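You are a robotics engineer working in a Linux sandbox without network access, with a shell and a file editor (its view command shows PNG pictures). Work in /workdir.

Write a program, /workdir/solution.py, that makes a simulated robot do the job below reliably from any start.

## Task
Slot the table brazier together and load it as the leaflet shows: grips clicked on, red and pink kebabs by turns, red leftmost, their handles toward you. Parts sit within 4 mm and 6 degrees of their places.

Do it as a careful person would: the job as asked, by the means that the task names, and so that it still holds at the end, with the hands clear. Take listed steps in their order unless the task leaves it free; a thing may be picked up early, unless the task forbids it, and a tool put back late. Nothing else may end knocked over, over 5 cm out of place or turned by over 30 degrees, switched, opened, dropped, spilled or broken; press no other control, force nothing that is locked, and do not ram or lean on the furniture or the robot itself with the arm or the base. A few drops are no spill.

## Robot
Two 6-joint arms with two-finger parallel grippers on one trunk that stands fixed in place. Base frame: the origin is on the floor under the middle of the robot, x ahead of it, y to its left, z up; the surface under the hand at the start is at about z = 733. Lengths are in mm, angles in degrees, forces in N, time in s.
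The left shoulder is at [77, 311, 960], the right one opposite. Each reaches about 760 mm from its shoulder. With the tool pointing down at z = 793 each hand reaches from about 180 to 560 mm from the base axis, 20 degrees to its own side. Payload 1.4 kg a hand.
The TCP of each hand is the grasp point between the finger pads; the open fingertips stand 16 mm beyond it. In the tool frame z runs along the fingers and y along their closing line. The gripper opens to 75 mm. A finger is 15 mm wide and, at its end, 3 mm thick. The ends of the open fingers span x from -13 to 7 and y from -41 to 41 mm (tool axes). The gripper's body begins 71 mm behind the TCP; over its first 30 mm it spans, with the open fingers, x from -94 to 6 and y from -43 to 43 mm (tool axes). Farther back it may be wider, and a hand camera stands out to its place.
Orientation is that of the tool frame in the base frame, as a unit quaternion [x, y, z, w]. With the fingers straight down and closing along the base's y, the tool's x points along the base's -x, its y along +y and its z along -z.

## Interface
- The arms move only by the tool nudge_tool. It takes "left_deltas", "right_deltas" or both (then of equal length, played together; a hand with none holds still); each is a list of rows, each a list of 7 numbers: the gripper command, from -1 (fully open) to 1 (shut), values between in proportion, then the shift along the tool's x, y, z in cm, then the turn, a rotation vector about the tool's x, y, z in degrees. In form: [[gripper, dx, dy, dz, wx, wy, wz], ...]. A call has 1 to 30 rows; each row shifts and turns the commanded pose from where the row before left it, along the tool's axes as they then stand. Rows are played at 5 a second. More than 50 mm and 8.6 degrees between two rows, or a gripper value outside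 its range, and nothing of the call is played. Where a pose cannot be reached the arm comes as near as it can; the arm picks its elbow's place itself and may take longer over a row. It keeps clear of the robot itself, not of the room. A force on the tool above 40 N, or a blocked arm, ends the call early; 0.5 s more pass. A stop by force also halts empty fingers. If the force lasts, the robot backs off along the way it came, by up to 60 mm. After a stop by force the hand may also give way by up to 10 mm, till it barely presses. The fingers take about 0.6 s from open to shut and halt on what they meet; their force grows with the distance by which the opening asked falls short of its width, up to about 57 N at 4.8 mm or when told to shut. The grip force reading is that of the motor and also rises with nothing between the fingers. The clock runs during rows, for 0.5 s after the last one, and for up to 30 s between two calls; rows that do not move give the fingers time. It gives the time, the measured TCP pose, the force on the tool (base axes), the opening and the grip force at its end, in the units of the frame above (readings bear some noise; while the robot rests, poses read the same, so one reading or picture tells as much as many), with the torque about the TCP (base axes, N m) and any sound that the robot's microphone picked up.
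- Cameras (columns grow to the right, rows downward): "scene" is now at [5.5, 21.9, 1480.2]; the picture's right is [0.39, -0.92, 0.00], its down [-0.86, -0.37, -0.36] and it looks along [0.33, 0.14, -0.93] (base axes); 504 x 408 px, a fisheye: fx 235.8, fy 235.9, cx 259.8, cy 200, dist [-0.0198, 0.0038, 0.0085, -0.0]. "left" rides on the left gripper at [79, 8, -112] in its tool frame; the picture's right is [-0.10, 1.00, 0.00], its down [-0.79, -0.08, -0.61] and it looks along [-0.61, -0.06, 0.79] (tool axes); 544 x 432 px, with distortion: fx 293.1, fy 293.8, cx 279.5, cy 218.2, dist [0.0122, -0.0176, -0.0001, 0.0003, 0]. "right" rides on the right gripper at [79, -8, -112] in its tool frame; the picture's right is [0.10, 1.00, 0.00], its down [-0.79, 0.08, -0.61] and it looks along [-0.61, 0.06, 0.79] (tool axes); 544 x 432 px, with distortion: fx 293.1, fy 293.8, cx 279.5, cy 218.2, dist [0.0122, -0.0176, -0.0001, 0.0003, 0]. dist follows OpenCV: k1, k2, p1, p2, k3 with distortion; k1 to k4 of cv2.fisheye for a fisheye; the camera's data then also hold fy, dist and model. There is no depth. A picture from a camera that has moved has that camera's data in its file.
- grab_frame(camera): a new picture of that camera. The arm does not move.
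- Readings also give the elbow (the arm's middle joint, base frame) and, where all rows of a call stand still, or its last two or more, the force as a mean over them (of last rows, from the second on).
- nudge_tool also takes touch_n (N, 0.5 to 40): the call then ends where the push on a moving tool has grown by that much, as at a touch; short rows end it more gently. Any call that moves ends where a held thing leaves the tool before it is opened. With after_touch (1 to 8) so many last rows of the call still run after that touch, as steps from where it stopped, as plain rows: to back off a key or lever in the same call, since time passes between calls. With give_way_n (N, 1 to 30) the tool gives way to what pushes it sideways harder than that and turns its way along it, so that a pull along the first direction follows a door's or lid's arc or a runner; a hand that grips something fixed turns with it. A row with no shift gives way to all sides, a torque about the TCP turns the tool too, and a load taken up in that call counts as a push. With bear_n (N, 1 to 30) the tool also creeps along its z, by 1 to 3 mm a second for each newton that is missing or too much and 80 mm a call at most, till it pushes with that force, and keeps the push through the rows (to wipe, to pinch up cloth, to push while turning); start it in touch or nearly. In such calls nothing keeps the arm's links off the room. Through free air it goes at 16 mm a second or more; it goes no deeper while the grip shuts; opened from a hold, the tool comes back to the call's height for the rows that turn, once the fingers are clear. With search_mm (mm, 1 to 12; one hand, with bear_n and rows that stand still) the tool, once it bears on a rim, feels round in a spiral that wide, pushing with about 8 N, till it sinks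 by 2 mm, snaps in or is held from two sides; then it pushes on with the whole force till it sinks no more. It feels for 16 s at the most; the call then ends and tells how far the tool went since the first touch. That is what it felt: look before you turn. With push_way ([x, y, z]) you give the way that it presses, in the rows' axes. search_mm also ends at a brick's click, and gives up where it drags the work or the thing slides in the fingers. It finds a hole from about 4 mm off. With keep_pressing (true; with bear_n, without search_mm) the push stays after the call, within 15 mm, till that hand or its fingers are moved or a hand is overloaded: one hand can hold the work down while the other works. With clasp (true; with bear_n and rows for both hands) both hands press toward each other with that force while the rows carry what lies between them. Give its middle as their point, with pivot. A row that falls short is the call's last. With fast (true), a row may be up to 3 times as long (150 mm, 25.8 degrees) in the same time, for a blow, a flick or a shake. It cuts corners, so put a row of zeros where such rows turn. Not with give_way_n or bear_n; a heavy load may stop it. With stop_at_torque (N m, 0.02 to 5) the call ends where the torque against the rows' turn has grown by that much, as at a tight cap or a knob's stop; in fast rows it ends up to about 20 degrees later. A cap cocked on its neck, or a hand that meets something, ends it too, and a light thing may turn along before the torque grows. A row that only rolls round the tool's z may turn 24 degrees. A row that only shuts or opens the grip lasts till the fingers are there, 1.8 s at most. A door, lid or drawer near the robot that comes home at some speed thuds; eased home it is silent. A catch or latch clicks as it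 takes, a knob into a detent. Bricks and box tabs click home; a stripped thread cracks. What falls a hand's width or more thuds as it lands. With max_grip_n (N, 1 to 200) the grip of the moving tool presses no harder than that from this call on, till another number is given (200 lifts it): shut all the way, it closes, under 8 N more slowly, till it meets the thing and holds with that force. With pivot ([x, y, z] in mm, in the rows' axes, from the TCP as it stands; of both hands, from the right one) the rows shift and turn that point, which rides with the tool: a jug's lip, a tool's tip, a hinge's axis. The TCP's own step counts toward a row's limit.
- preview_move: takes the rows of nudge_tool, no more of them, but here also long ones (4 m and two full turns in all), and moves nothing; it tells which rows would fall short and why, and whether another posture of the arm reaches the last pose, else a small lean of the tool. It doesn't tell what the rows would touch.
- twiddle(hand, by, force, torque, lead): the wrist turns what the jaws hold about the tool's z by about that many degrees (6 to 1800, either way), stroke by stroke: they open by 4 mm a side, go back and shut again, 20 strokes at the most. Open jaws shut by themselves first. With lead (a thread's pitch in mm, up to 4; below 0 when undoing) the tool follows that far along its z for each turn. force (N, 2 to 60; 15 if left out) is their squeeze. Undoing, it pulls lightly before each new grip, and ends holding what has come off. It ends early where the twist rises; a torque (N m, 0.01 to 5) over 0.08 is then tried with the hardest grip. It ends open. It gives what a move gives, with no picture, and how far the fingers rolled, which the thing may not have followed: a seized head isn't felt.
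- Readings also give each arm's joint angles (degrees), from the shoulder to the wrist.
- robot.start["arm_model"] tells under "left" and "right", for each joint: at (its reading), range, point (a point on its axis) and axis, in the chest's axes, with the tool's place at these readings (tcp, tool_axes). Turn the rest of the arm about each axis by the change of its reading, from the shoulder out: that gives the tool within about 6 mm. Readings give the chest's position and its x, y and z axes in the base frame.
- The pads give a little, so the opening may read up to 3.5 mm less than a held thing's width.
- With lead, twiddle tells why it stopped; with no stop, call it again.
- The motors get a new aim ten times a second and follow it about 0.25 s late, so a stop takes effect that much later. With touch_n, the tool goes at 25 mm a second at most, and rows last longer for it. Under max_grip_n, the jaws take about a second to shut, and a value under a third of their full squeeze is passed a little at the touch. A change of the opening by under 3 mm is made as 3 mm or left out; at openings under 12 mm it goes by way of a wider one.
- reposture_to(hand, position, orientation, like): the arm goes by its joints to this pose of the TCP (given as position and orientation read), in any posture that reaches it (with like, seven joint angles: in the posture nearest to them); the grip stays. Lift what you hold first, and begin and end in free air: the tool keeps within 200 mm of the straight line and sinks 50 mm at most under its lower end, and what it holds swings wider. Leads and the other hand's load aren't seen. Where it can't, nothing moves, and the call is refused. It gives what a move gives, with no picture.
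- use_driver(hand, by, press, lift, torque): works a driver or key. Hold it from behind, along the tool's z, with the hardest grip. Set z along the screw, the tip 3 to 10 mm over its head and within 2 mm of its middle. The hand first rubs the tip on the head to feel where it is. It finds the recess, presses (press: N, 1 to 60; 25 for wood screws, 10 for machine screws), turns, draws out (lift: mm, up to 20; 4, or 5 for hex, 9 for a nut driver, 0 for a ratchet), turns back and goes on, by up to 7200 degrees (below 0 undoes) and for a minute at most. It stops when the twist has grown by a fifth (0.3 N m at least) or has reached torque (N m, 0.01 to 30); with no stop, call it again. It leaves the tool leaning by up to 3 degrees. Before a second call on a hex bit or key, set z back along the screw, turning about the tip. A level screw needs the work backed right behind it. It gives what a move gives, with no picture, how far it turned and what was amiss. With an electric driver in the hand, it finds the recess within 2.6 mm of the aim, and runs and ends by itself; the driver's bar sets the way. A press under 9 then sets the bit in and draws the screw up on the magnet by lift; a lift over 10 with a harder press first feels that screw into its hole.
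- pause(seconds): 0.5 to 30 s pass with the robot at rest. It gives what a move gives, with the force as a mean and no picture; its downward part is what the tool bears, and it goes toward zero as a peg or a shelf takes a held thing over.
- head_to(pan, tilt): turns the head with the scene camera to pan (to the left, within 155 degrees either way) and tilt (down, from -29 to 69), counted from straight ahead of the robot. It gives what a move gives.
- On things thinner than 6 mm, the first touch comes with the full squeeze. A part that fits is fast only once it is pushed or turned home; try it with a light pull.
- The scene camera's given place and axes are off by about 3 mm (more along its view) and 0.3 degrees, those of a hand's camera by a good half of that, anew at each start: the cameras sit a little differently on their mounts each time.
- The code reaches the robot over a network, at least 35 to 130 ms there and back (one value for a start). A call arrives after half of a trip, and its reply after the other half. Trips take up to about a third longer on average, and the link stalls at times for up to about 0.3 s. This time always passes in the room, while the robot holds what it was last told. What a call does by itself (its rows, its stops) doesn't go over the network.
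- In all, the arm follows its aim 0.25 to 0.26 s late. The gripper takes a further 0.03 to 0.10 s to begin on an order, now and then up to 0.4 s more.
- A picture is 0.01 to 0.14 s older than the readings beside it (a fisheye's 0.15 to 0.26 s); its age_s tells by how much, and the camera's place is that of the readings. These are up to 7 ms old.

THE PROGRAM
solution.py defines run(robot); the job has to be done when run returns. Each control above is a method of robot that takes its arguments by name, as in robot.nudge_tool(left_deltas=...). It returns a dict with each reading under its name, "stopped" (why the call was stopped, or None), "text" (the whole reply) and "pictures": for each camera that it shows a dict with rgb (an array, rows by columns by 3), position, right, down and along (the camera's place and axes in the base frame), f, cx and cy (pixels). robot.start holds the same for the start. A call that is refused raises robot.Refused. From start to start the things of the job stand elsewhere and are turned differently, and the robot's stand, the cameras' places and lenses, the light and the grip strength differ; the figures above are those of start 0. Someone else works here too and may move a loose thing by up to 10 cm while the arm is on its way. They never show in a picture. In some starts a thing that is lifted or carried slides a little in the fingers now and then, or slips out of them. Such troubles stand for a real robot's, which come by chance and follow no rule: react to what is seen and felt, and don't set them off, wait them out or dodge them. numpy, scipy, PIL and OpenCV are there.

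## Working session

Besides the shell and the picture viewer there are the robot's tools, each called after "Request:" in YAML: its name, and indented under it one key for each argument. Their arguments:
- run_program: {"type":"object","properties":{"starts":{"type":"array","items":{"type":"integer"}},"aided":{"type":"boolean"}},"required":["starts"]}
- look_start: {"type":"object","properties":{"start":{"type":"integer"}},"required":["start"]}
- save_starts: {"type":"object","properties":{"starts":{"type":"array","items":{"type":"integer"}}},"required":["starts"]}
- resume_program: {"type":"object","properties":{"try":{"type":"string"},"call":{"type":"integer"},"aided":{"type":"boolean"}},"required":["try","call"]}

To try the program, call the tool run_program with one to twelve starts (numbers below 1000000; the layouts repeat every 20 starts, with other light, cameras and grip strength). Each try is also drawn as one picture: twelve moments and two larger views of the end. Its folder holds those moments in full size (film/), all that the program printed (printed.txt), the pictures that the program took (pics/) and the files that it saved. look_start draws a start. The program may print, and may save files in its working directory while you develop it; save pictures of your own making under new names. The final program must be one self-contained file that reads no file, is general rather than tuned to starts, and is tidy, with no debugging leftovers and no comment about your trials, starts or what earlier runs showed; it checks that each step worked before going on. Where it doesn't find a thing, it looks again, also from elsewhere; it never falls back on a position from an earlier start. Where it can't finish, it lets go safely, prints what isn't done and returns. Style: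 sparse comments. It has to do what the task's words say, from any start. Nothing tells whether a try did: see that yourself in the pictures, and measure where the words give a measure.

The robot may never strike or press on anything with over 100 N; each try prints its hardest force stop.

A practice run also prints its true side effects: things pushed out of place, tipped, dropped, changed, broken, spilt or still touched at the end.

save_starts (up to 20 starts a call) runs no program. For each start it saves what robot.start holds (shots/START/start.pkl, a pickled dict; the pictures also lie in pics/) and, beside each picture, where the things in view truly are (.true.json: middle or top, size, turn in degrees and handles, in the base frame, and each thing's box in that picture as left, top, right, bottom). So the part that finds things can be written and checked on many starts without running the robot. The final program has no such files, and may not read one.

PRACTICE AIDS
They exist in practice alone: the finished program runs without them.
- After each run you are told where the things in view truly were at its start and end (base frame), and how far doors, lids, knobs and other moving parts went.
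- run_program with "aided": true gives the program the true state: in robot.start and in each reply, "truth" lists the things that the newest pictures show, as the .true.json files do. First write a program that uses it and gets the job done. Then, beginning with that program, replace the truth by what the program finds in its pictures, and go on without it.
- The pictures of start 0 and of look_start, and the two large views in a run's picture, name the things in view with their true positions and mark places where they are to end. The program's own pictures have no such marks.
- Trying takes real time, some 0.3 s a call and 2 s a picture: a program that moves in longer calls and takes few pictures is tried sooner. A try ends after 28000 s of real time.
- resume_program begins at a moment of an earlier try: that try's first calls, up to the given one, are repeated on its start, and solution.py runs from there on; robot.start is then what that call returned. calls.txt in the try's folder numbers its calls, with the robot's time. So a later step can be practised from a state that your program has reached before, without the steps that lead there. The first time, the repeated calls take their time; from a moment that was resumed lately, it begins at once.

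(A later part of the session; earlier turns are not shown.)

```bash
cd /workdir; cat src/i_handling.py src/h_grasps.py
```

```text
from h_grasps import *  # DEV


# ---------------------------------------------------------------- handling

def shows(found):
    return found.ok and found.seen > 5


class Handler(Finder):
    """Picks things up, passes them from hand to hand and puts them down."""

    def __init__(self, robot):
        super().__init__(robot)
        self.grasp, self.placed, self.missed = {}, {}, []

    def slack(self, name):
        hand = self.belief.things[name].parent
        if hand not in HANDS:
            return super().slack(name)
        rock = 0.3 if self.grasp[hand].style == "flat" and "plate" in name else 1.5
        return [4, 0.5, 4, rock, 8, rock], self.belief.pose(hand)

    def confirm(self, name, *cameras):
        """Makes sure by the first camera that shows it well that the thing is where it is believed to be."""
        if not any(shows(self.observe(camera, [name])[name]) for camera in cameras):
            raise Lost(name)

    def close_on(self, hand, name, g):
        B = self.belief
        width = self.jaws(hand, 0, g.force)
        note("closed", width, to_vector(B.relative(name, hand, g.pose)[0]))  # DEV
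        if not max(g.width - 6, 1) < width < g.width + (13 if g.style == "skew" else 4):
            self.jaws(hand, g.opening, g.force)
            return False
        B.attach(name, hand)
        self.grasp[hand] = g
        if g.style == "skew":
            B.put(name, KINDS[name], inv(g.held), [0.01] * 6, hand)
            B.loosen(name, [3, 0.5, 2.5, 3, 4, 1], B.pose(hand))
        else:
            B.loosen(name, [0.7, 4, 0.7, 4, 1, 4], B.pose(hand))
            B.constrain(name, hand, np.eye(4), [99, 0.3, 99, 3 if g.style == "edge" else 0.4, 99, 0.6], g.pose)
        return True

    def let_go(self, hand, name, parent=None):
        self.belief.attach(name, parent)
        self.relax(hand)
        self.jaws(hand, self.grasp[hand].opening, self.grasp[hand].force)

    def seize(self, hand, name, g):
        """Looks at the thing from above, goes down and shuts the fingers on it."""
        B = self.belief

        def over(height, depth=-g.run):
            return shift(z=height) @ B.pose(name) @ g.pose @ shift(z=depth)

        high = max(headroom(B, name, B.pose(name), over(0)), 20)
        self.park(OTHER[hand])
        self.jaws(hand, g.opening)
        for _ in range(3):
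            self.go(hand, over(high))
            self.confirm(name, hand)
            if gap(B.pose(hand), over(high))[0] < 8:
                break
        self.settle(hand, over(high), 2)
        self.glide(hand, over(0), 70)
        if gap(B.pose(hand), over(0))[0] < 7:
            self.settle(hand, over(0), 1.5)
            self.glide(hand, over(0, g.push), 40, contact=True)
        note("at grasp", self.lag(hand))  # DEV
        if gap(B.pose(hand), over(0, 0))[0] > 6 + g.push or not self.close_on(hand, name, g):
            self.missed.append((name, g.pose))
            self.glide(hand, over(max((B.pose(hand) - over(0))[2, 3], 0)))
            self.glide(hand, over(high))
            raise Setback(f"missed {name}")

    def pick(self, hand, name, g):
        B = self.belief
        self.seize(hand, name, g)
        T, self.origin[name] = B.pose(hand), B.pose(name)
        self.fallen.pop(name, None)
        if self.glide(hand, shift(z=max(headroom(B, name, B.pose(name), T), g.lift)) @ T, 50):
            raise Setback(f"{name} did not come along")
        self.confirm(name, hand, "scene")
        note("in hand", B.opening[hand], to_vector(B.relative(name, hand, g.held)[0]))  # DEV

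    def meeting(self, giver, name, choices, costs):
        """A pose in the air at which the other hand can take the thing, and its grasp there; or None."""
        B, taker = self.belief, OTHER[giver]
        local = B.relative(name, giver)[0]
        costs = taking_costs(giver, self.grasp[giver], local, choices, costs)
        usable = [k for k in np.argsort(costs)[:24] if np.isfinite(costs[k])]
        joints = self.rng.uniform((-70, 0, 0, -20, -70, -110), (10, 0, 0, 100, 70, 110), (1500, 6))
        tools = forward(giver, joints * (SIDE[giver], 1, 1, 1, 1, 1))
        tools[:, :3, 3] = self.rng.uniform((320, -90, 920), (470, 130, 1030), (len(tools), 3))
        spare = B.solve(giver, tools @ shift(z=-40))[1]
        spare = np.minimum(spare, B.solve(giver, tools)[1])
        tools, spare = tools[spare > 8], spare[spare > 8]
        taking = tools[:, None] @ local @ choices.pose[usable]
        theirs = np.minimum(B.solve(taker, taking)[1], B.solve(taker, taking @ shift(z=-55))[1])
        spare = np.minimum(spare[:, None], theirs)
        cost = np.where(spare > 8, 40 / spare, np.inf) + costs[usable]
        cost += 1.5 * (tools[:, None, 2, 2] + taking[..., 2, 2])
        before = dict(B.joints)
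        try:
            for i, k in zip(*np.unravel_index(np.argsort(cost, None)[:80], cost.shape)):
                g = choices[usable[k]]
                B.joints[giver] = B.solve(giver, tools[i])[0]
                both = np.array([taking[i, k], taking[i, k] @ shift(z=-55)])
                if (np.isfinite(cost[i, k]) and clearance(B, giver, tools[i], ignore=[taker]) > 25
                        and clearance(B, taker, both, g.opening, [name, giver]).min() > 25
                        and clearance(B, taker, both, g.opening, [name]).min() > 6):
                    return tools[i], g
        finally:
            B.joints.update(before)
        return None

    def hand_over(self, giver, name, T, g):
        B, taker = self.belief, OTHER[giver]

        def before(distance):
            return B.pose(name) @ g.pose @ shift(z=-distance)

        self.park(taker)
        self.go(giver, T)
        self.confirm(name, giver, "scene")
        self.jaws(taker, g.opening)
        self.go(taker, before(55))
        self.confirm(name, taker, giver)
        self.glide(taker, before(42), 60, within=2)
        self.observe(taker, [name])
        self.settle(taker, before(42), 2)
        self.glide(taker, before(0), 50, contact=True)
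        note("taking", self.lag(taker))  # DEV
        if not self.close_on(taker, name, g):
            self.glide(taker, B.pose(taker) @ shift(z=-55))
            raise Setback(f"missed {name}")
        self.follow(taker, [B.joints[taker]], contact=True)
        self.relax(giver)
        self.jaws(giver, self.grasp[giver].opening)
        self.glide(giver, B.pose(giver) @ shift(z=-40))
        self.park(giver)
        self.confirm(name, taker, "scene")

    def press(self, hand):
        """Pushes straight down, harder and harder, till a snap has been heard."""
        for force in (6, 12, 18, 24, 29, 33):
            if "snap" in self.heard or self.bear(hand, force):
                break
        if self.belief.pressing[hand]:
            self.bear(hand, 0.0)
        return "snap" in self.heard

    def bear(self, hand, force):
        self.belief.pressing[hand] = force
        note("press", force, to_vector(self.belief.pose(hand)), self.lag(hand), self.reply[hand + "_wrist_force"])  # DEV
        return self.follow(hand, [self.aim[hand]], contact=True)

    def lower(self, hand, name, T):
        """Sets the held thing down at T, outside the brazier."""
        B = self.belief

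        def over(height):
            return shift(z=height) @ T @ inv(B.relative(name, hand)[0])

        self.park(OTHER[hand])
        self.go(hand, over(50))
        self.observe(hand, [name])
        self.glide(hand, over(10), 60, within=2)
        self.glide(hand, over(-1), 40, contact=True)
        if (B.pose(name) - T)[2, 3] > 4:
            raise Setback(f"{name} does not reach the table")
        self.let_go(hand, name)
        enter(B, name, B.things[name].kind, settled(B.shape(name), T), 3)
        self.glide(hand, shift(z=60) @ B.pose(hand))
        self.confirm(name, hand, "scene")

    def misfit(self, name, place):
        return to_vector(inv(place.pose) @ self.belief.relative(name, place.on)[0])

    def compare(self, name, other, cameras):
        """Measures where the held thing is against another, in pictures from several sides."""
        views, fits = [], []
        for camera in cameras:
            fits.append(self.observe(camera, [name, other])[name])
            for view in views * fits[-1].moved:
                fit(self.belief, view, [name])
                self.explain(view)
            views.append(self.view)
        if not any(map(shows, fits)):
            raise Lost(name)

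    def put(self, hand, name, place):
        """Lowers the held thing into its place and lets go."""
        B, helper, stage = self.belief, OTHER[hand], place.stage
        focus = [name, place.on]

        def over(height, aside=(0, 0)):
            return shift(z=height) @ B.pose(place.on) @ place.pose @ shift(*aside) @ inv(B.relative(name, hand)[0])

        def dips(aside):
            self.glide(hand, over(stage.entry + 4, aside), 40, within=0.6)
            self.glide(hand, over(stage.entry - stage.dip, aside), 25, contact=True)
            note("dip", aside, self.misfit(name, place), self.lag(hand))  # DEV
            return self.misfit(name, place)[2] < stage.entry - 0.6 * stage.dip

        self.park(helper)
        self.go(hand, over(stage.rise))
        if place.on != "base":
            B.loosen(place.on, [0.2, 0.2, 0.2, 0.7, 0.1, 0.1])
        support = self.observe(hand, focus)[place.on]
        if support.seen > 8 and not support.ok:
            self.confirm("base", "scene")
        self.settle(hand, over(stage.rise), 3)
        B.loosen(name, [1, 0.2, 1, 0.2, 1, 0.2], B.pose(hand))
        mouth = carry(B.pose(place.on) @ place.pose, [(0, 0, stage.entry)])
        H = B.relative(name, place.on)[1]
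        posted = any(self.aim_camera(helper, mouth, focus, H, (190, far), margin)
                     for far, margin in ((320, 45), (380, 45), (380, 34)))
        cameras = [hand, helper if posted else "scene"]
        for _ in range(3):
            self.glide(hand, over(stage.entry + 8), 60, within=2)
            note("blind", self.misfit(name, place))  # DEV
            self.compare(name, place.on, cameras)
            note("mouth", self.misfit(name, place), B.spread(name, place.on))  # DEV
            self.heard = ""
            if not stage.dip:
                self.settle(hand, over(stage.entry + 8))
            elif not any(map(dips, stage.hops)):
                continue
            if place.on != "base":
                # The support rocks in its sockets; the part takes it along to where it stands upright.
                B.put(place.on, KINDS[place.on], self.placed[place.on].pose, [0.5] * 6, "base")
            if stage.halt:
                self.glide(hand, over(stage.halt), 40)
                self.observe(hand, [name])
                note("halt", self.misfit(name, place))  # DEV
                self.settle(hand, over(stage.halt), 0.8)
                note("halt", self.misfit(name, place))  # DEV
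            for height in stage.steps:
                self.glide(hand, over(height), 40, contact=True)
                short = self.misfit(name, place)[2]
                if short > height + 7:
                    break
            note("down", self.misfit(name, place), self.lag(hand))  # DEV
            if "snap" in self.heard or short < stage.safe and (not stage.snap or self.press(hand)):
                break
        else:
            self.glide(hand, over(stage.rise))
            raise Setback(f"{name} does not go in")
        self.let_go(hand, name, "base")
        self.placed[name] = place
        sinking = [1, 1, 2 + max(short, 0), 2, 2, 1]
        B.loosen(name, sinking)
        B.constrain(name, place.on, place.pose, stage.play)
        rise = max(headroom(B, name, B.pose(name), B.pose(hand)) + 10, stage.rise / 2)
        self.glide(hand, shift(z=rise) @ B.pose(hand), 70)
        found = self.observe(cameras[-1], [name])[name]
        if found.seen > 25 and not found.ok:
            B.loosen(name, sinking)
            raise Lost(name)
        if not shows(found):
            self.confirm(name, hand, "scene")
        note("placed", self.misfit(name, place))  # DEV
from g_looking import *  # DEV


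# ---------------------------------------------------------------- grasps

X_AXIS, Y_AXIS = np.eye(3)[:2]
GRASP = np.dtype([("pose", float, (4, 4)), ("held", float, (4, 4)), ("style", "U5")] + [
    (field, float) for field in ("cost", "give", "run", "push", "lift", "width", "opening", "force")])
TIP_GAP = 1.5


def span(limit, step):
    return np.arange(-limit, limit + 1, step)


def grasp(pose, held, style, cost, width, opening, give=0.0, run=12.0, push=0.0, lift=40.0, force=200):
    """The tool comes along its z for `run`, to `pose` on the thing and `push` beyond; once lifted, it is at `held`."""
    return tuple(map(locals().get, GRASP.names))


def pinches(points, closing, leans, bite, width, opening, cost=0.0, style="flat", at=np.eye(4), **more):
    """Tool poses on a thing. The fingertips reach `bite` past a point, or up to `give` less where the table is in
    the way, and lean from the thing's upright about the closing line."""
    rows = []
    for (k, point), y, lean in itertools.product(enumerate(points), (closing, -closing), leans):
        T = at @ frame(np.cross(UP, y), y, -UP, point) @ turn("y", lean) @ shift(z=bite - 16)
        rows.append(grasp(T, T, style, cost + 0.5 * (k > 0), width, opening, **more))
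    return rows


def ledge_pinches():
    """Pinches on the ledge of a fallen end plate. Taken askew, the plate turns square to the pads as it lifts."""
    rows = []
    for face, sign, skew, lean in itertools.product((1, -1), (1, -1), span(35, 5), span(45, 15)):
        y, z = sign * UP, -face * Y_AXIS
        square = frame(np.cross(y, z), y, z, (0, face * 9.5, LEDGE - 2))
        T = square @ turn("x", skew) @ turn("y", lean)
        width = 4 * np.cos(skew * DEG) + 12.5 * abs(np.sin(skew * DEG))
        opening = 2 * round(max(width + 9, 19) / 2)
        tips = np.array(list(itertools.product((-5.5, 6.5), (-opening / 2 - 3, opening / 2 + 3), (16,))))
        depth = ((face * carry(T, tips)[:, 1]).min() - 2) / -(face * T[1, 2])
        push = (opening - width) / 2 * abs(np.tan(skew * DEG)) + 2
        held = square @ turn("y", lean) @ shift(z=-10 - abs(skew) / 10)
        cost = 2 + (skew / 18) ** 2 + (lean / 40) ** 2
        rows.append(grasp(T @ shift(z=depth), held, "skew", cost, 4, opening, push=push, lift=75))
    return rows


def rims(*places):
    return [shift(x, 0, z) @ turn("y", angle) for x, z, angle in places]


FEET = rims((0, 0, 180), (60, 0, 180), (-60, 0, 180))
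END_RIMS = rims((90, 15, 90), (-90, 15, -90), (0, TAB_TOP, 0), (46, 95, 0), (-46, 95, 0), (79, 95, 0), (-79, 95, 0))
TEETH = rims(*[(x, 75, 0) for x in span(76, 38)])


def rim_pinches(places):
    """Pinches on the raised rims of a fallen plate, askew like those on a ledge."""
    rows = []
    for rim, skew in itertools.product(places, (22, 29, 36, -22, -29, -36)):
        for square, *_ in pinches([(0, 0, 0)], Y_AXIS, span(40, 20), 14, 3, 20, at=rim):
            T = square @ shift(z=9) @ turn("x", skew) @ shift(z=-9)
            cost = 2.5 + (skew / 20) ** 2 + abs(rim[0, 3]) / 60
            rows.append(grasp(T, square, "skew", cost, 3, 20, run=28, lift=110))
    return rows


FOOT_PINCHES = [row for rim in FEET for row in pinches([(0, 0, 0)], Y_AXIS, span(40, 20), 24, 3, 24, 1, at=rim)]
GRASPS = dict(
    base=pinches([(x, y, 14) for x in (0, 60, -60) for y in (101, -101)], Y_AXIS, span(20, 10), 3, 3, 22)
    + pinches([(x, 0, 14) for x in (148.5, -148.5)], X_AXIS, span(20, 10), 3, 3, 22),
    end_plate=pinches([(0, 0, 96), (35, 0, 80), (-35, 0, 80)], Y_AXIS, span(50, 10), 8, 3, 24)
    + pinches([(0, 0, 110)], X_AXIS, span(40, 10), 8, 30, 46, 1.5, "edge")
    + FOOT_PINCHES + ledge_pinches() + rim_pinches(FEET + END_RIMS),
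    side_plate=pinches([(0, 0, 55), (38, 0, 55), (-38, 0, 55)], Y_AXIS, span(54, 9), 10, 3, 22)
    + FOOT_PINCHES + rim_pinches(FEET + TEETH),
    grate=pinches([(0, 0, 19)], X_AXIS, span(32, 8), 11, 5.5, 28),
    briquette=[row for opening, cost in ((60, 0), (48, 0.8)) for row in pinches(
        [(0, 0, 0), (22, 0, 0), (-22, 0, 0)], Y_AXIS, span(60, 10), 11, 36, opening, cost, "edge", give=7, force=20)]
    + [row for roll, width in ((0, 36), (30, 31), (-30, 31)) for row in pinches(
        [(x, 0, 0) for x in (0, 15, -15, 30, -30)], Y_AXIS, span(40, 20), 1, width, width + 10, 3, "edge",
        turn("x", roll), force=20)],
    grip=pinches([(0, 0, 16)], Y_AXIS, span(40, 10), 11, 13, 30, give=4)
    + [row for at in turn("x", [90, -90]) for row in
       pinches([(0, 0, 0)], X_AXIS, span(30, 10), 6, 60, 75, 0, "ends", shift(z=10) @ at, give=5)
       + pinches([(0, 0, 0)], Y_AXIS, span(15, 15), 6, 26, 42, 0, "width", shift(z=13) @ at, give=5)]
    + pinches([(0, 0, 0)], X_AXIS, span(40, 10), 8, 60, 75, 2, "ends", shift(z=6) @ turn("x", 180)),
    red_kebab=pinches([(-112, 0, 0), (-125, 0, 0)], Y_AXIS, span(48, 8), 11, 16.5, 32, give=4, force=22)
    + [row for bite, cost in ((9, 4), (1, 5)) for row in pinches(
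        [(-20, 0, 0), (-41, 0, 0)], Y_AXIS, span(48, 12), bite, 28, 40, cost, "edge", force=6)],
    # Mince dents under any grip that could hold the skewer level by its handle.
    pink_kebab=[row for roll, bite, cost in ((0, 11, 0), (0, 6, 1.2), (10, 6, 2), (-10, 6, 2), (0, 1, 5))
                for row in pinches([(-20, 0, 0), (-41, 0, 0)], Y_AXIS, span(48, 8), bite, 23, 32, cost, "edge",
                                   turn("x", roll), give=max(bite - 5, 0), force=4)])


@functools.lru_cache
def sound_grasps(kind):
    def sound(g):
        hand, own = hand_shape("left", g.opening), carry(inv(g.pose @ shift(z=g.push)), SHAPES[kind].skin)
        body = inside(hand, own[own[:, 2] < -67]).min(initial=9)
        return body > 1 and inside(SHAPES[kind], carry(g.pose, hand.skin)).min() > 0.2

    choices = np.array(GRASPS[kind], GRASP).view(np.recarray)
    return choices[list(map(sound, choices))]


def grasps(kind):
    """The grasps in which the open hand keeps clear of the thing itself."""
    return sound_grasps(kind).copy()


def lowest(hand, tools, openings):
    """Height over the table of the open hand's lowest corner."""
    out = np.zeros(len(tools))
    for size in set(openings):
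        out[openings == size] = carry(tools[openings == size], hand_shape(hand, size).corners)[..., 2].min(-1)
    return out - TABLE


def grasps_at(hand, kind, T):
    """The grasps on a thing at T that its support leaves room for."""
    choices = grasps(kind)
    tools = T @ choices.pose
    height = carry(T, SHAPES[kind].corners)[:, 2].min() - TABLE
    support = height * (height > 2) * (choices.give > 0)
    back = np.maximum(support + TIP_GAP - lowest(hand, tools, choices.opening), 0) / np.maximum(-tools[:, 2, 2], 1e-3)
    choices.cost[(choices.style == "skew") & (T[2, 2] > 0.9)] = np.inf
    choices.cost += np.where((back <= choices.give) & (tools[:, 2, 2] < -0.3), 0.2 * back, np.inf)
    retreat = shift(z=-np.minimum(back, choices.give))
    choices.pose, choices.held = choices.pose @ retreat, choices.held @ retreat
    return choices


def grounded(shape, T):
    return shift(z=TABLE - carry(T, shape.corners)[..., 2].min(-1)) @ T


def settled(shape, T):
    """The pose that a thing left nearly upright on the table rocks into."""
    return grounded(shape, shift(*T[:3, 3]) @ turn("z", heading(T)) if T[2, 2] > 0.9 else T)


def headroom(belief, name, T, tools):
    """The lift that brings the fingertips clear of the thing's top."""
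    return carry(T, belief.shape(name).corners)[:, 2].max() - carry(tools, [(0, 0, 16)])[..., 0, 2] + 15


def tilt(tools):
    return np.arccos(np.clip(-tools[..., 2, 2], -1, 1)) / DEG


def awkwardness(belief, hand, tools, lifted, least=2.5):
    """Cost of working with the tool in these poses; infinite out of reach."""
    spare = np.minimum(belief.solve(hand, tools)[1], belief.solve(hand, lifted)[1])
    clear = body_room(carry(tools, [(86, 0, -119)]))[..., 0] > 12
    return np.where(clear & (spare > least), (tilt(tools) / 40) ** 2 + 8 / np.maximum(spare, 1), np.inf)


def rate(belief, hand, name, T, choices, rise=0.0, least=2.5, tightest=2.0):
    """Cost of each grasp while the thing is at T; infinite where it cannot be done."""
    tools = T @ choices.pose
    lifted = shift(z=np.maximum(headroom(belief, name, T, tools), np.maximum(choices.lift, rise))) @ tools
    cost = awkwardness(belief, hand, tools @ shift(z=choices.push), lifted @ shift(z=choices.push), least)
    possible = np.isfinite(cost + choices.cost) & (lowest(hand, tools, choices.opening) > 0)
    cost[~possible] = np.inf
    ignore = [name, OTHER[hand]] + ["tray"] * ("kebab" in name)
    for size in set(choices.opening[possible]):
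        k = np.flatnonzero((choices.opening == size) & possible)
        poses = np.array([tools[k], lifted[k], tools[k] @ shift(z=-choices.run[k])][:2 + (choices.run[k].max() > 12)])
        room = clearance(belief, hand, poses, size, ignore, {}, 12, 12).min(0)
        cost[k] += np.where(room > tightest, 0.2 * (12 - room), np.inf)
    return cost


def straddles(belief, names, tools, openings):
    """Whether a rim of one of the named things would come between the fingertips."""
    tips = np.column_stack(grid((-5.5, 6.5), np.linspace(-0.55, 0.55, 25), 16))
    tips = np.einsum("nij,npj->npi", tools[:, :3, :3], tips * (1 + np.outer(openings - 1, Y_AXIS))[:, None])
    return distance_to(belief, names, tips + tools[:, None, :3, 3] + 2 * UP, 5).min(1) < 0


def burden(belief, name, others):
    """Cost for other things that lie in the way of lifting this one."""
    lifted = carry(shift(z=np.arange(8, 60, 2.5)) @ belief.pose(name), belief.shape(name).skin)
    return min((distance_to(belief, set(others) - {name}, lifted, 5) < 0).sum() / 4, 20)


def taking_costs(giver, hold, local, choices, costs):
    """Adds to the costs of the other hand's grasps for nearness to a hand that holds the thing at `local`."""
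    costs = np.array(costs)
    for size in set(choices.opening[np.isfinite(costs)]):
        k = np.flatnonzero((choices.opening == size) & np.isfinite(costs))
        tools = local @ choices.pose[k] @ shift(z=[[0], [-25], [-50]])
        points = carry(tools, hand_shape(OTHER[giver], size).skin)
        apart = np.min([inside(hand_shape(giver, w), points).min((0, 2)) for w in (hold.width, hold.opening)], 0)
        costs[k] += np.where(apart > 7.5, 30 / np.maximum(apart, 1), np.inf)
    return costs
```

```bash
cd /workdir; cat src/g_looking.py; cat dev/ed.py; cat dev/go.sh
```

```text
from f_motion import *  # DEV
def note(*words): pass  # DEV


# ---------------------------------------------------------------- looking

LANDMARKS = ("base", "grate", "briquette", "end_plate", "side_plate", "grip", "tray", "red_kebab", "pink_kebab")


def centre(belief, name):
    return carry(belief.pose(name), [belief.shape(name).middle])[0]


def viewpoints(belief, hand, targets, distances, rng, count=500):
    """Random tool poses from which the hand's camera sees one of the points past the fingers."""
    targets = np.atleast_2d(targets)
    targets = targets[rng.integers(len(targets), size=count)]
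    way = targets - shoulder(hand)
    joints = np.zeros((count, 6))
    joints[:, 0] = np.arctan2(way[:, 1], way[:, 0]) / DEG
    joints[:, 3:] = rng.uniform((25, -45, -105), (105, 45, 105), (count, 3))
    tools = forward(hand, joints)
    rays = unit(np.c_[rng.uniform(-0.38, -0.1, count), rng.uniform(-0.2, 0.2, count), np.ones(count)])
    seen = CAMERA_PLACE[hand] + rays * rng.uniform(*distances, (count, 1))
    tools[:, :3, 3] = targets - np.einsum("nij,nj->ni", tools[:, :3, :3], seen)
    joints, spare = belief.solve(hand, tools)
    return joints[spare > 6]


def doubt_after(belief, view, names, H, root):
    """Log volume of the uncertainty of H x that a picture of these things would leave."""
    information = np.eye(root.shape[1])
    E = visible_edges(belief, view, names)
    if E is not None:
        J = np.einsum("nk,nkr->nr", E.across, linearise(belief, view, E, root)[1])
        information += (J.T * E.count * np.where(norm(E.contrast) > 0, 0.5, 0.15) / E.sigma ** 2) @ J
    A = H @ root
    return np.linalg.slogdet(A @ np.linalg.solve(information, A.T) + 0.04 * np.eye(len(H)))[1] / 2


class Watcher(Rig):
    """Keeps the belief true to the pictures."""

    def __init__(self, robot):
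        super().__init__(robot)
        self.rng, self.calibrated = np.random.default_rng(0), set()

    def slack(self, name):
        """How a thing may have moved unnoticed, and about which pose."""
        seated = self.belief.things[name].parent
        return ([2, 2, 3, 2, 2, 2] if seated else [6, 6, 0.3, 0.3, 0.3, 4]), shift(*centre(self.belief, name))

    def explain(self, view, focus=(), extra=3):
        """Fits the things in focus and a few others. Returns the fits by name, and how well they agree."""
        B, names = self.belief, self.belief.named(*LANDMARKS)
        E = visible_edges(B, view, names)
        weight = np.zeros(len(names)) if E is None else np.bincount(
            E.owner, E.count * np.where(norm(E.contrast) > 0, 1, 0.3), len(names))
        others = [names[k] for k in np.argsort(-weight) if weight[k] > 6 and names[k] not in focus]
        anchors = [name for name in others if B.things[name].parent not in HANDS]
        if anchors and B.spread(view.key, anchors[0])[3:].max() > 1.0:
            fit(B, view, anchors[:6])
        fits = {name: track(B, view, name) for name in others[:extra]}
        fits.update({name: track(B, view, name, self.slack(name)) for name in focus})
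        telling = [(f.quality, f.seen) for name, f in fits.items() if B.things[name].parent != view.camera]
        quality, seen = np.array(telling + [(0.75, 5)]).T
        return fits, quality @ seen / seen.sum()

    def observe(self, camera, focus=(), extra=3):
        """Takes a picture and explains it, if need be by an error of the arms. Returns the fits by name."""
        self.view = self.picture(camera)
        B, view = self.belief, self.view
        if camera in HANDS and not B.held(camera) and B.spread(view.key, camera)[1] > 0.12:
            fit(B, view, [camera])
        before = copy.deepcopy(B)
        fits, agreement = self.explain(view, focus, extra)
        arms = {camera, *(B.things[name].parent for name in focus)} & self.calibrated
        for size in (0.25, 1.0) * bool(arms):
            if agreement < 0.72:
                best = copy.deepcopy(vars(B))
                vars(B).update(copy.deepcopy(vars(before)))
                for hand in arms:
                    B.doubt_arm(hand, size)
                refits, better = self.explain(view, focus, extra)
                note("doubt", arms, round(agreement, 2), round(better, 2), better > max(agreement + 0.08, 0.7), size, *[B.value(h, "quirk") for h in arms])  # DEV
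                if better > max(agreement + 0.08, 0.7):
                    fits, agreement = refits, better
                    for found in fits.values():
                        found.moved = True
                else:
                    vars(B).update(best)
        return fits

    def aim_camera(self, hand, targets, names, H, distances=(230, 330), margin=35.0, tries=14):
        """Takes the hand to where a picture of the named things tells most about H x."""
        B = self.belief
        joints = viewpoints(B, hand, targets, distances, self.rng)[:90]
        if len(joints):
            joints = joints[clearance(B, hand, B.true_tool(hand, joints), reach=margin + 5) >= margin][:tries]
        variance, axes = np.linalg.eigh(B.P)
        root, here, costs = axes * np.sqrt(np.maximum(variance, 0)), B.joints[hand], []
        for candidate in joints:
            B.joints[hand] = candidate
            costs.append(doubt_after(B, self.lens[hand], names, H, root) + 0.25 * effort(hand, here, candidate))
        B.joints[hand] = here
        for k in np.argsort(costs)[:3]:
            if plan_path(B, hand, joints[k], 0.75 * margin) is not None:
                self.travel(hand, joints[k], 0.75 * margin)
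                return True
        return False

    def calibrate(self, hand, views=6):
        """Learns how the arm's readings err, from views of the things on its side of the table."""
        B = self.belief
        names = B.named(*LANDMARKS)
        targets = [centre(B, n) for n in names if (centre(B, n)[1] - 30) * SIDE[hand] > -120]
        H = np.vstack([np.eye(len(B.x))[B.blocks[hand, part]] / np.c_[ARM_ERRORS[part]] * 6
                       for part in ("zero", "sag", "stand")])
        for k in range(views):
            wary = B.spread(hand)[3:].max() > 1.0
            if self.aim_camera(hand, targets, names, H, (330, 400) if wary else (230, 340), 80 if wary else 45):
                self.observe(hand, extra=6)
        self.park(hand)


COUNTS = dict(leaflet=1, tray=1, base=1, grate=1, rack=1, side_plate=2, red_kebab=3, pink_kebab=3, briquette=2, grip=2,
              end_plate=2)
KINDS = {kind + (str(k + 1) if count > 1 else ""): kind for kind, count in COUNTS.items() for k in range(count)}
TALLEST = TABLE + 132


class Finder(Watcher):
    """Finds the things that the belief lacks."""

    def __init__(self, robot):
        super().__init__(robot)
        self.inspected, self.origin, self.fallen = set(), {}, {}

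    def missing(self, *kinds):
        return [name for name, kind in KINDS.items() if kind in kinds and name not in self.belief.things]

    def forget(self, name):
        self.belief.things.pop(name, None)
        self.inspected.discard(name)

    def overview(self, pan):
        self.take(self.robot.head_to(pan=pan, tilt=58))
        B = self.belief
        self.view = self.picture("scene")
        for name in B.named("base", "tray"):
            track(B, self.view, name, ([45, 45, 0.3, 0.2, 0.2, 10], shift(*centre(B, name))))
        shot, spots = Snapshot(B, self.view), table_spots(150, TABLE)
        if not B.things:
            B.front = np.percentile(spots[shot.lookup(shot.like, spots, channel=WOOD) > 0.6, 0], 1) - 8
        for name in B.named("grate", "briquette", "grip", "red_kebab", "pink_kebab", "end_plate"):
            if B.things[name].parent is None and is_gone(B, shot, name):
                self.forget(name)
        note("fills", *FILLS); FILLS.clear()  # DEV
        return shot

    def glance(self, points, shots, distances, steep=0.8):
        """Adds a picture of the points by a free hand, from a side that the earlier ones were not taken from."""
        B, options, target = self.belief, [], points.mean(0)
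        seen = unit(np.array([B.mounts["scene"][:3, 3]] + [shot.pose[:3, 3] for shot in shots]) - target)
        for hand in [hand for hand in HANDS if not B.held(hand) and target[1] * SIDE[hand] > -150]:
            lens, joints = self.lens[hand], viewpoints(B, hand, target, distances, self.rng, 800)[:200]
            if len(joints):
                tools = B.true_tool(hand, joints)
                cameras = tools @ B.mounts[hand]
                uv = lens.project(carry(inv(cameras), points))
                shown = (lens.inside(uv, 15) > sample(silhouette(B, lens, B.pose(lens.key), [hand], 8), uv)).mean(1)
                ways = unit(cameras[:, :3, 3] - target)
                novelty = np.minimum(np.arccos((ways @ seen.T).max(1)) / DEG, 25)
                costs = 2 * effort(hand, B.joints[hand], joints) - novelty - 80 * shown - target[1] * SIDE[hand] / 10
                costs += 12 * np.maximum(steep - ways[:, 2], 0) / (1 - steep)
                clear = clearance(B, hand, tools, ignore=[OTHER[hand]]) > 30
                options += [(cost, hand, j) for cost, j in zip(costs[clear], joints[clear])]
        for _, hand, joints in sorted(options, key=lambda option: option[0])[:5]:
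            if not B.held(OTHER[hand]):
                self.park(OTHER[hand])
            if plan_path(B, hand, joints) is not None:
                self.travel(hand, joints)
                self.observe(hand, extra=4)
                shots.append(Snapshot(B, self.view))
                return True
        return False

    def spot_all(self, shot):
        for name, kind in KINDS.items():
            if name not in self.belief.things and kind != "end_plate":
                spot(self.belief, shot, name, "racked_sides" if kind == "rack" else kind, self.rng)

    def find_end_plates(self, overview):
        """These may stand, lie or lean, also on one another; it takes several views to tell."""
        B, names, shots = self.belief, self.missing("end_plate"), []
        spots = table_spots(B.front + 20, TABLE + 40)
        dark = overview.lookup(cv2.erode(overview.evidence(B), square(3)), spots, channel=DARK) > 0.5
        if dark.sum() < 15:
            dark = norm(spots - centre(B, "rack") - (130, 0, 0)) < 120
        for views in (4, 3):
            for name in names:
                self.forget(name)
            for _ in range(views):
                self.glance(self.rng.choice(spots[dark], 60), shots, (300, 420))
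            agreement = place_end_plates(B, shots or [overview], names, self.rng)
            note("end plates", agreement); TRIALS.clear()  # DEV
            if min(agreement.values()) > 0.42:
                break
        self.inspected |= {name for name in names if agreement[name] > 0.33}

    def inspect(self, name):
        """Settles from near whether a grip stands or lies, and which side its pocket is on."""
        B, shots = self.belief, []
        for _ in range(3):
            if not self.glance(carry(B.pose(name), B.shape(name).corners), shots, (190, 250)):
                break
            if len(shots) > 1 and settle_grip(B, shots, name):
                note("pocket", name, GRIPS)  # DEV
                return self.inspected.add(name)
            note("unsure", name, GRIPS)  # DEV
        raise Lost(name)

    @contextlib.contextmanager
    def keeping_high(self):
        """Parks the hands, and from then on keeps them above whatever may stand on the table unseen."""
        B = self.belief
        try:
            B.floor = TABLE if B.things else TALLEST
            for hand in HANDS:
                self.park(hand)
            B.floor = TALLEST
            yield
        finally:
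            B.floor = TABLE

    def find_fallen(self, name):
        """Looks from above around where a thing was last, and where the head's camera has since taken it to be.
        It may have landed on anything, in any pose."""
        B, kind = self.belief, KINDS[name]
        guesses = [self.fallen[name]] + [B.pose(name)] if name in B.things else [self.fallen[name]]
        last, guess = (carry(T, [SHAPES[kind].middle])[0] for T in (guesses[0], guesses[-1]))
        likely, shots = guesses[1:], []
        if name in self.origin and norm((self.origin[name] - guesses[0])[:2, 3]) < 60:
            likely.append(self.origin[name])
        with self.keeping_high():
            self.shut_free_hands()
            for near, views in ((guess if norm(guess - last) < 400 else last, 3), (last, 2)):
                self.forget(name)
                for _ in range(views):
                    points = np.c_[circle(SHAPES[kind].radius / 2 + 60, 12, *near[:2]), [TABLE + 40] * 12]
                    self.glance(points, shots, (280, 380), 0.93)
                agreement = place_leaning(B, shots, name, kind, self.rng, near, likely) if shots else 0
                note("fallen", name, near, len(shots), *[f"{to_vector(T).round()} {a:.2f}" for T, a in TRIALS]); TRIALS.clear()  # DEV
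                if agreement > 0.66 - 0.03 * len(shots):
                    return self.inspected.update([name] * (kind == "end_plate"))
        self.forget(name)

    def search(self, *kinds):
        """Looks over the table by the head's camera, and for missing things of these kinds also by the hands'."""
        B, plain = self.belief, set(kinds) - {"end_plate"}
        with self.keeping_high():
            for pan in (0, 25, -25):
                if pan == 0 or self.missing(*plain):
                    shots = [self.overview(pan)]
                    self.spot_all(shots[0])
            if "tray" in B.things and "rack" in B.things:
                B.fence = np.array([min(B.pose("tray")[1, 3] - 380, -600), B.pose("rack")[1, 3] + 450])
            for hand in sorted(set(HANDS) - self.calibrated, reverse=True):
                self.calibrate(hand)
                self.calibrated.add(hand)
            if self.missing(*kinds):
                self.shut_free_hands()
            for y, x in zip(*grid((330, 0, -330), (320, 600))):
                if self.missing(*plain) and self.glance(np.c_[circle(120, 12, x, y), [TABLE] * 12], shots, (360, 440)):
                    self.spot_all(shots.pop())
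            if self.missing(*set(kinds) - plain):
                self.find_end_plates(shots[0])

    def shut_free_hands(self):
        for hand in HANDS:
            if not self.belief.held(hand):
                self.jaws(hand, 4)
import glob
def sub(f,a,b,n=1):
    f=glob.glob(f'/workdir/src/{f}_*.py')[0] if len(f)==1 else f
    s=open(f).read(); assert a in s,(f,a); open(f,'w').write(s.replace(a,b,n))
def between(f,a,b,new):
    "replaces from the start of a up to (not including) b"
    f=glob.glob(f'/workdir/src/{f}_*.py')[0] if len(f)==1 else f
    s=open(f).read(); i=s.index(a); j=s.index(b,i) if b else len(s); open(f,'w').write(s[:i]+new+s[j:])
#!/bin/bash
# usage: go.sh [run ck [steps]]  -> writes the dev driver as solution.py
cd /workdir; cp dev/driver.py solution.py
if [ -n "$2" ]; then sed -i "s/^RESUME=None/RESUME=('$(basename runs/$1*)',$2)/" solution.py; fi
if [ -n "$3" ]; then sed -i "s/^STEPS=999/STEPS=$3/" solution.py; fi
grep -E "^(RESUME|STEPS)" solution.py
if [ -n "$DROPS" ]; then sed -i "s/^DROPS={}/DROPS=dict($DROPS)/" solution.py; grep ^DROPS solution.py; fi

if [ -n "$TOPPLE" ]; then sed -i "s/^TOPPLE={}/TOPPLE=dict($TOPPLE)/" solution.py; grep ^TOPPLE solution.py; fi
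```

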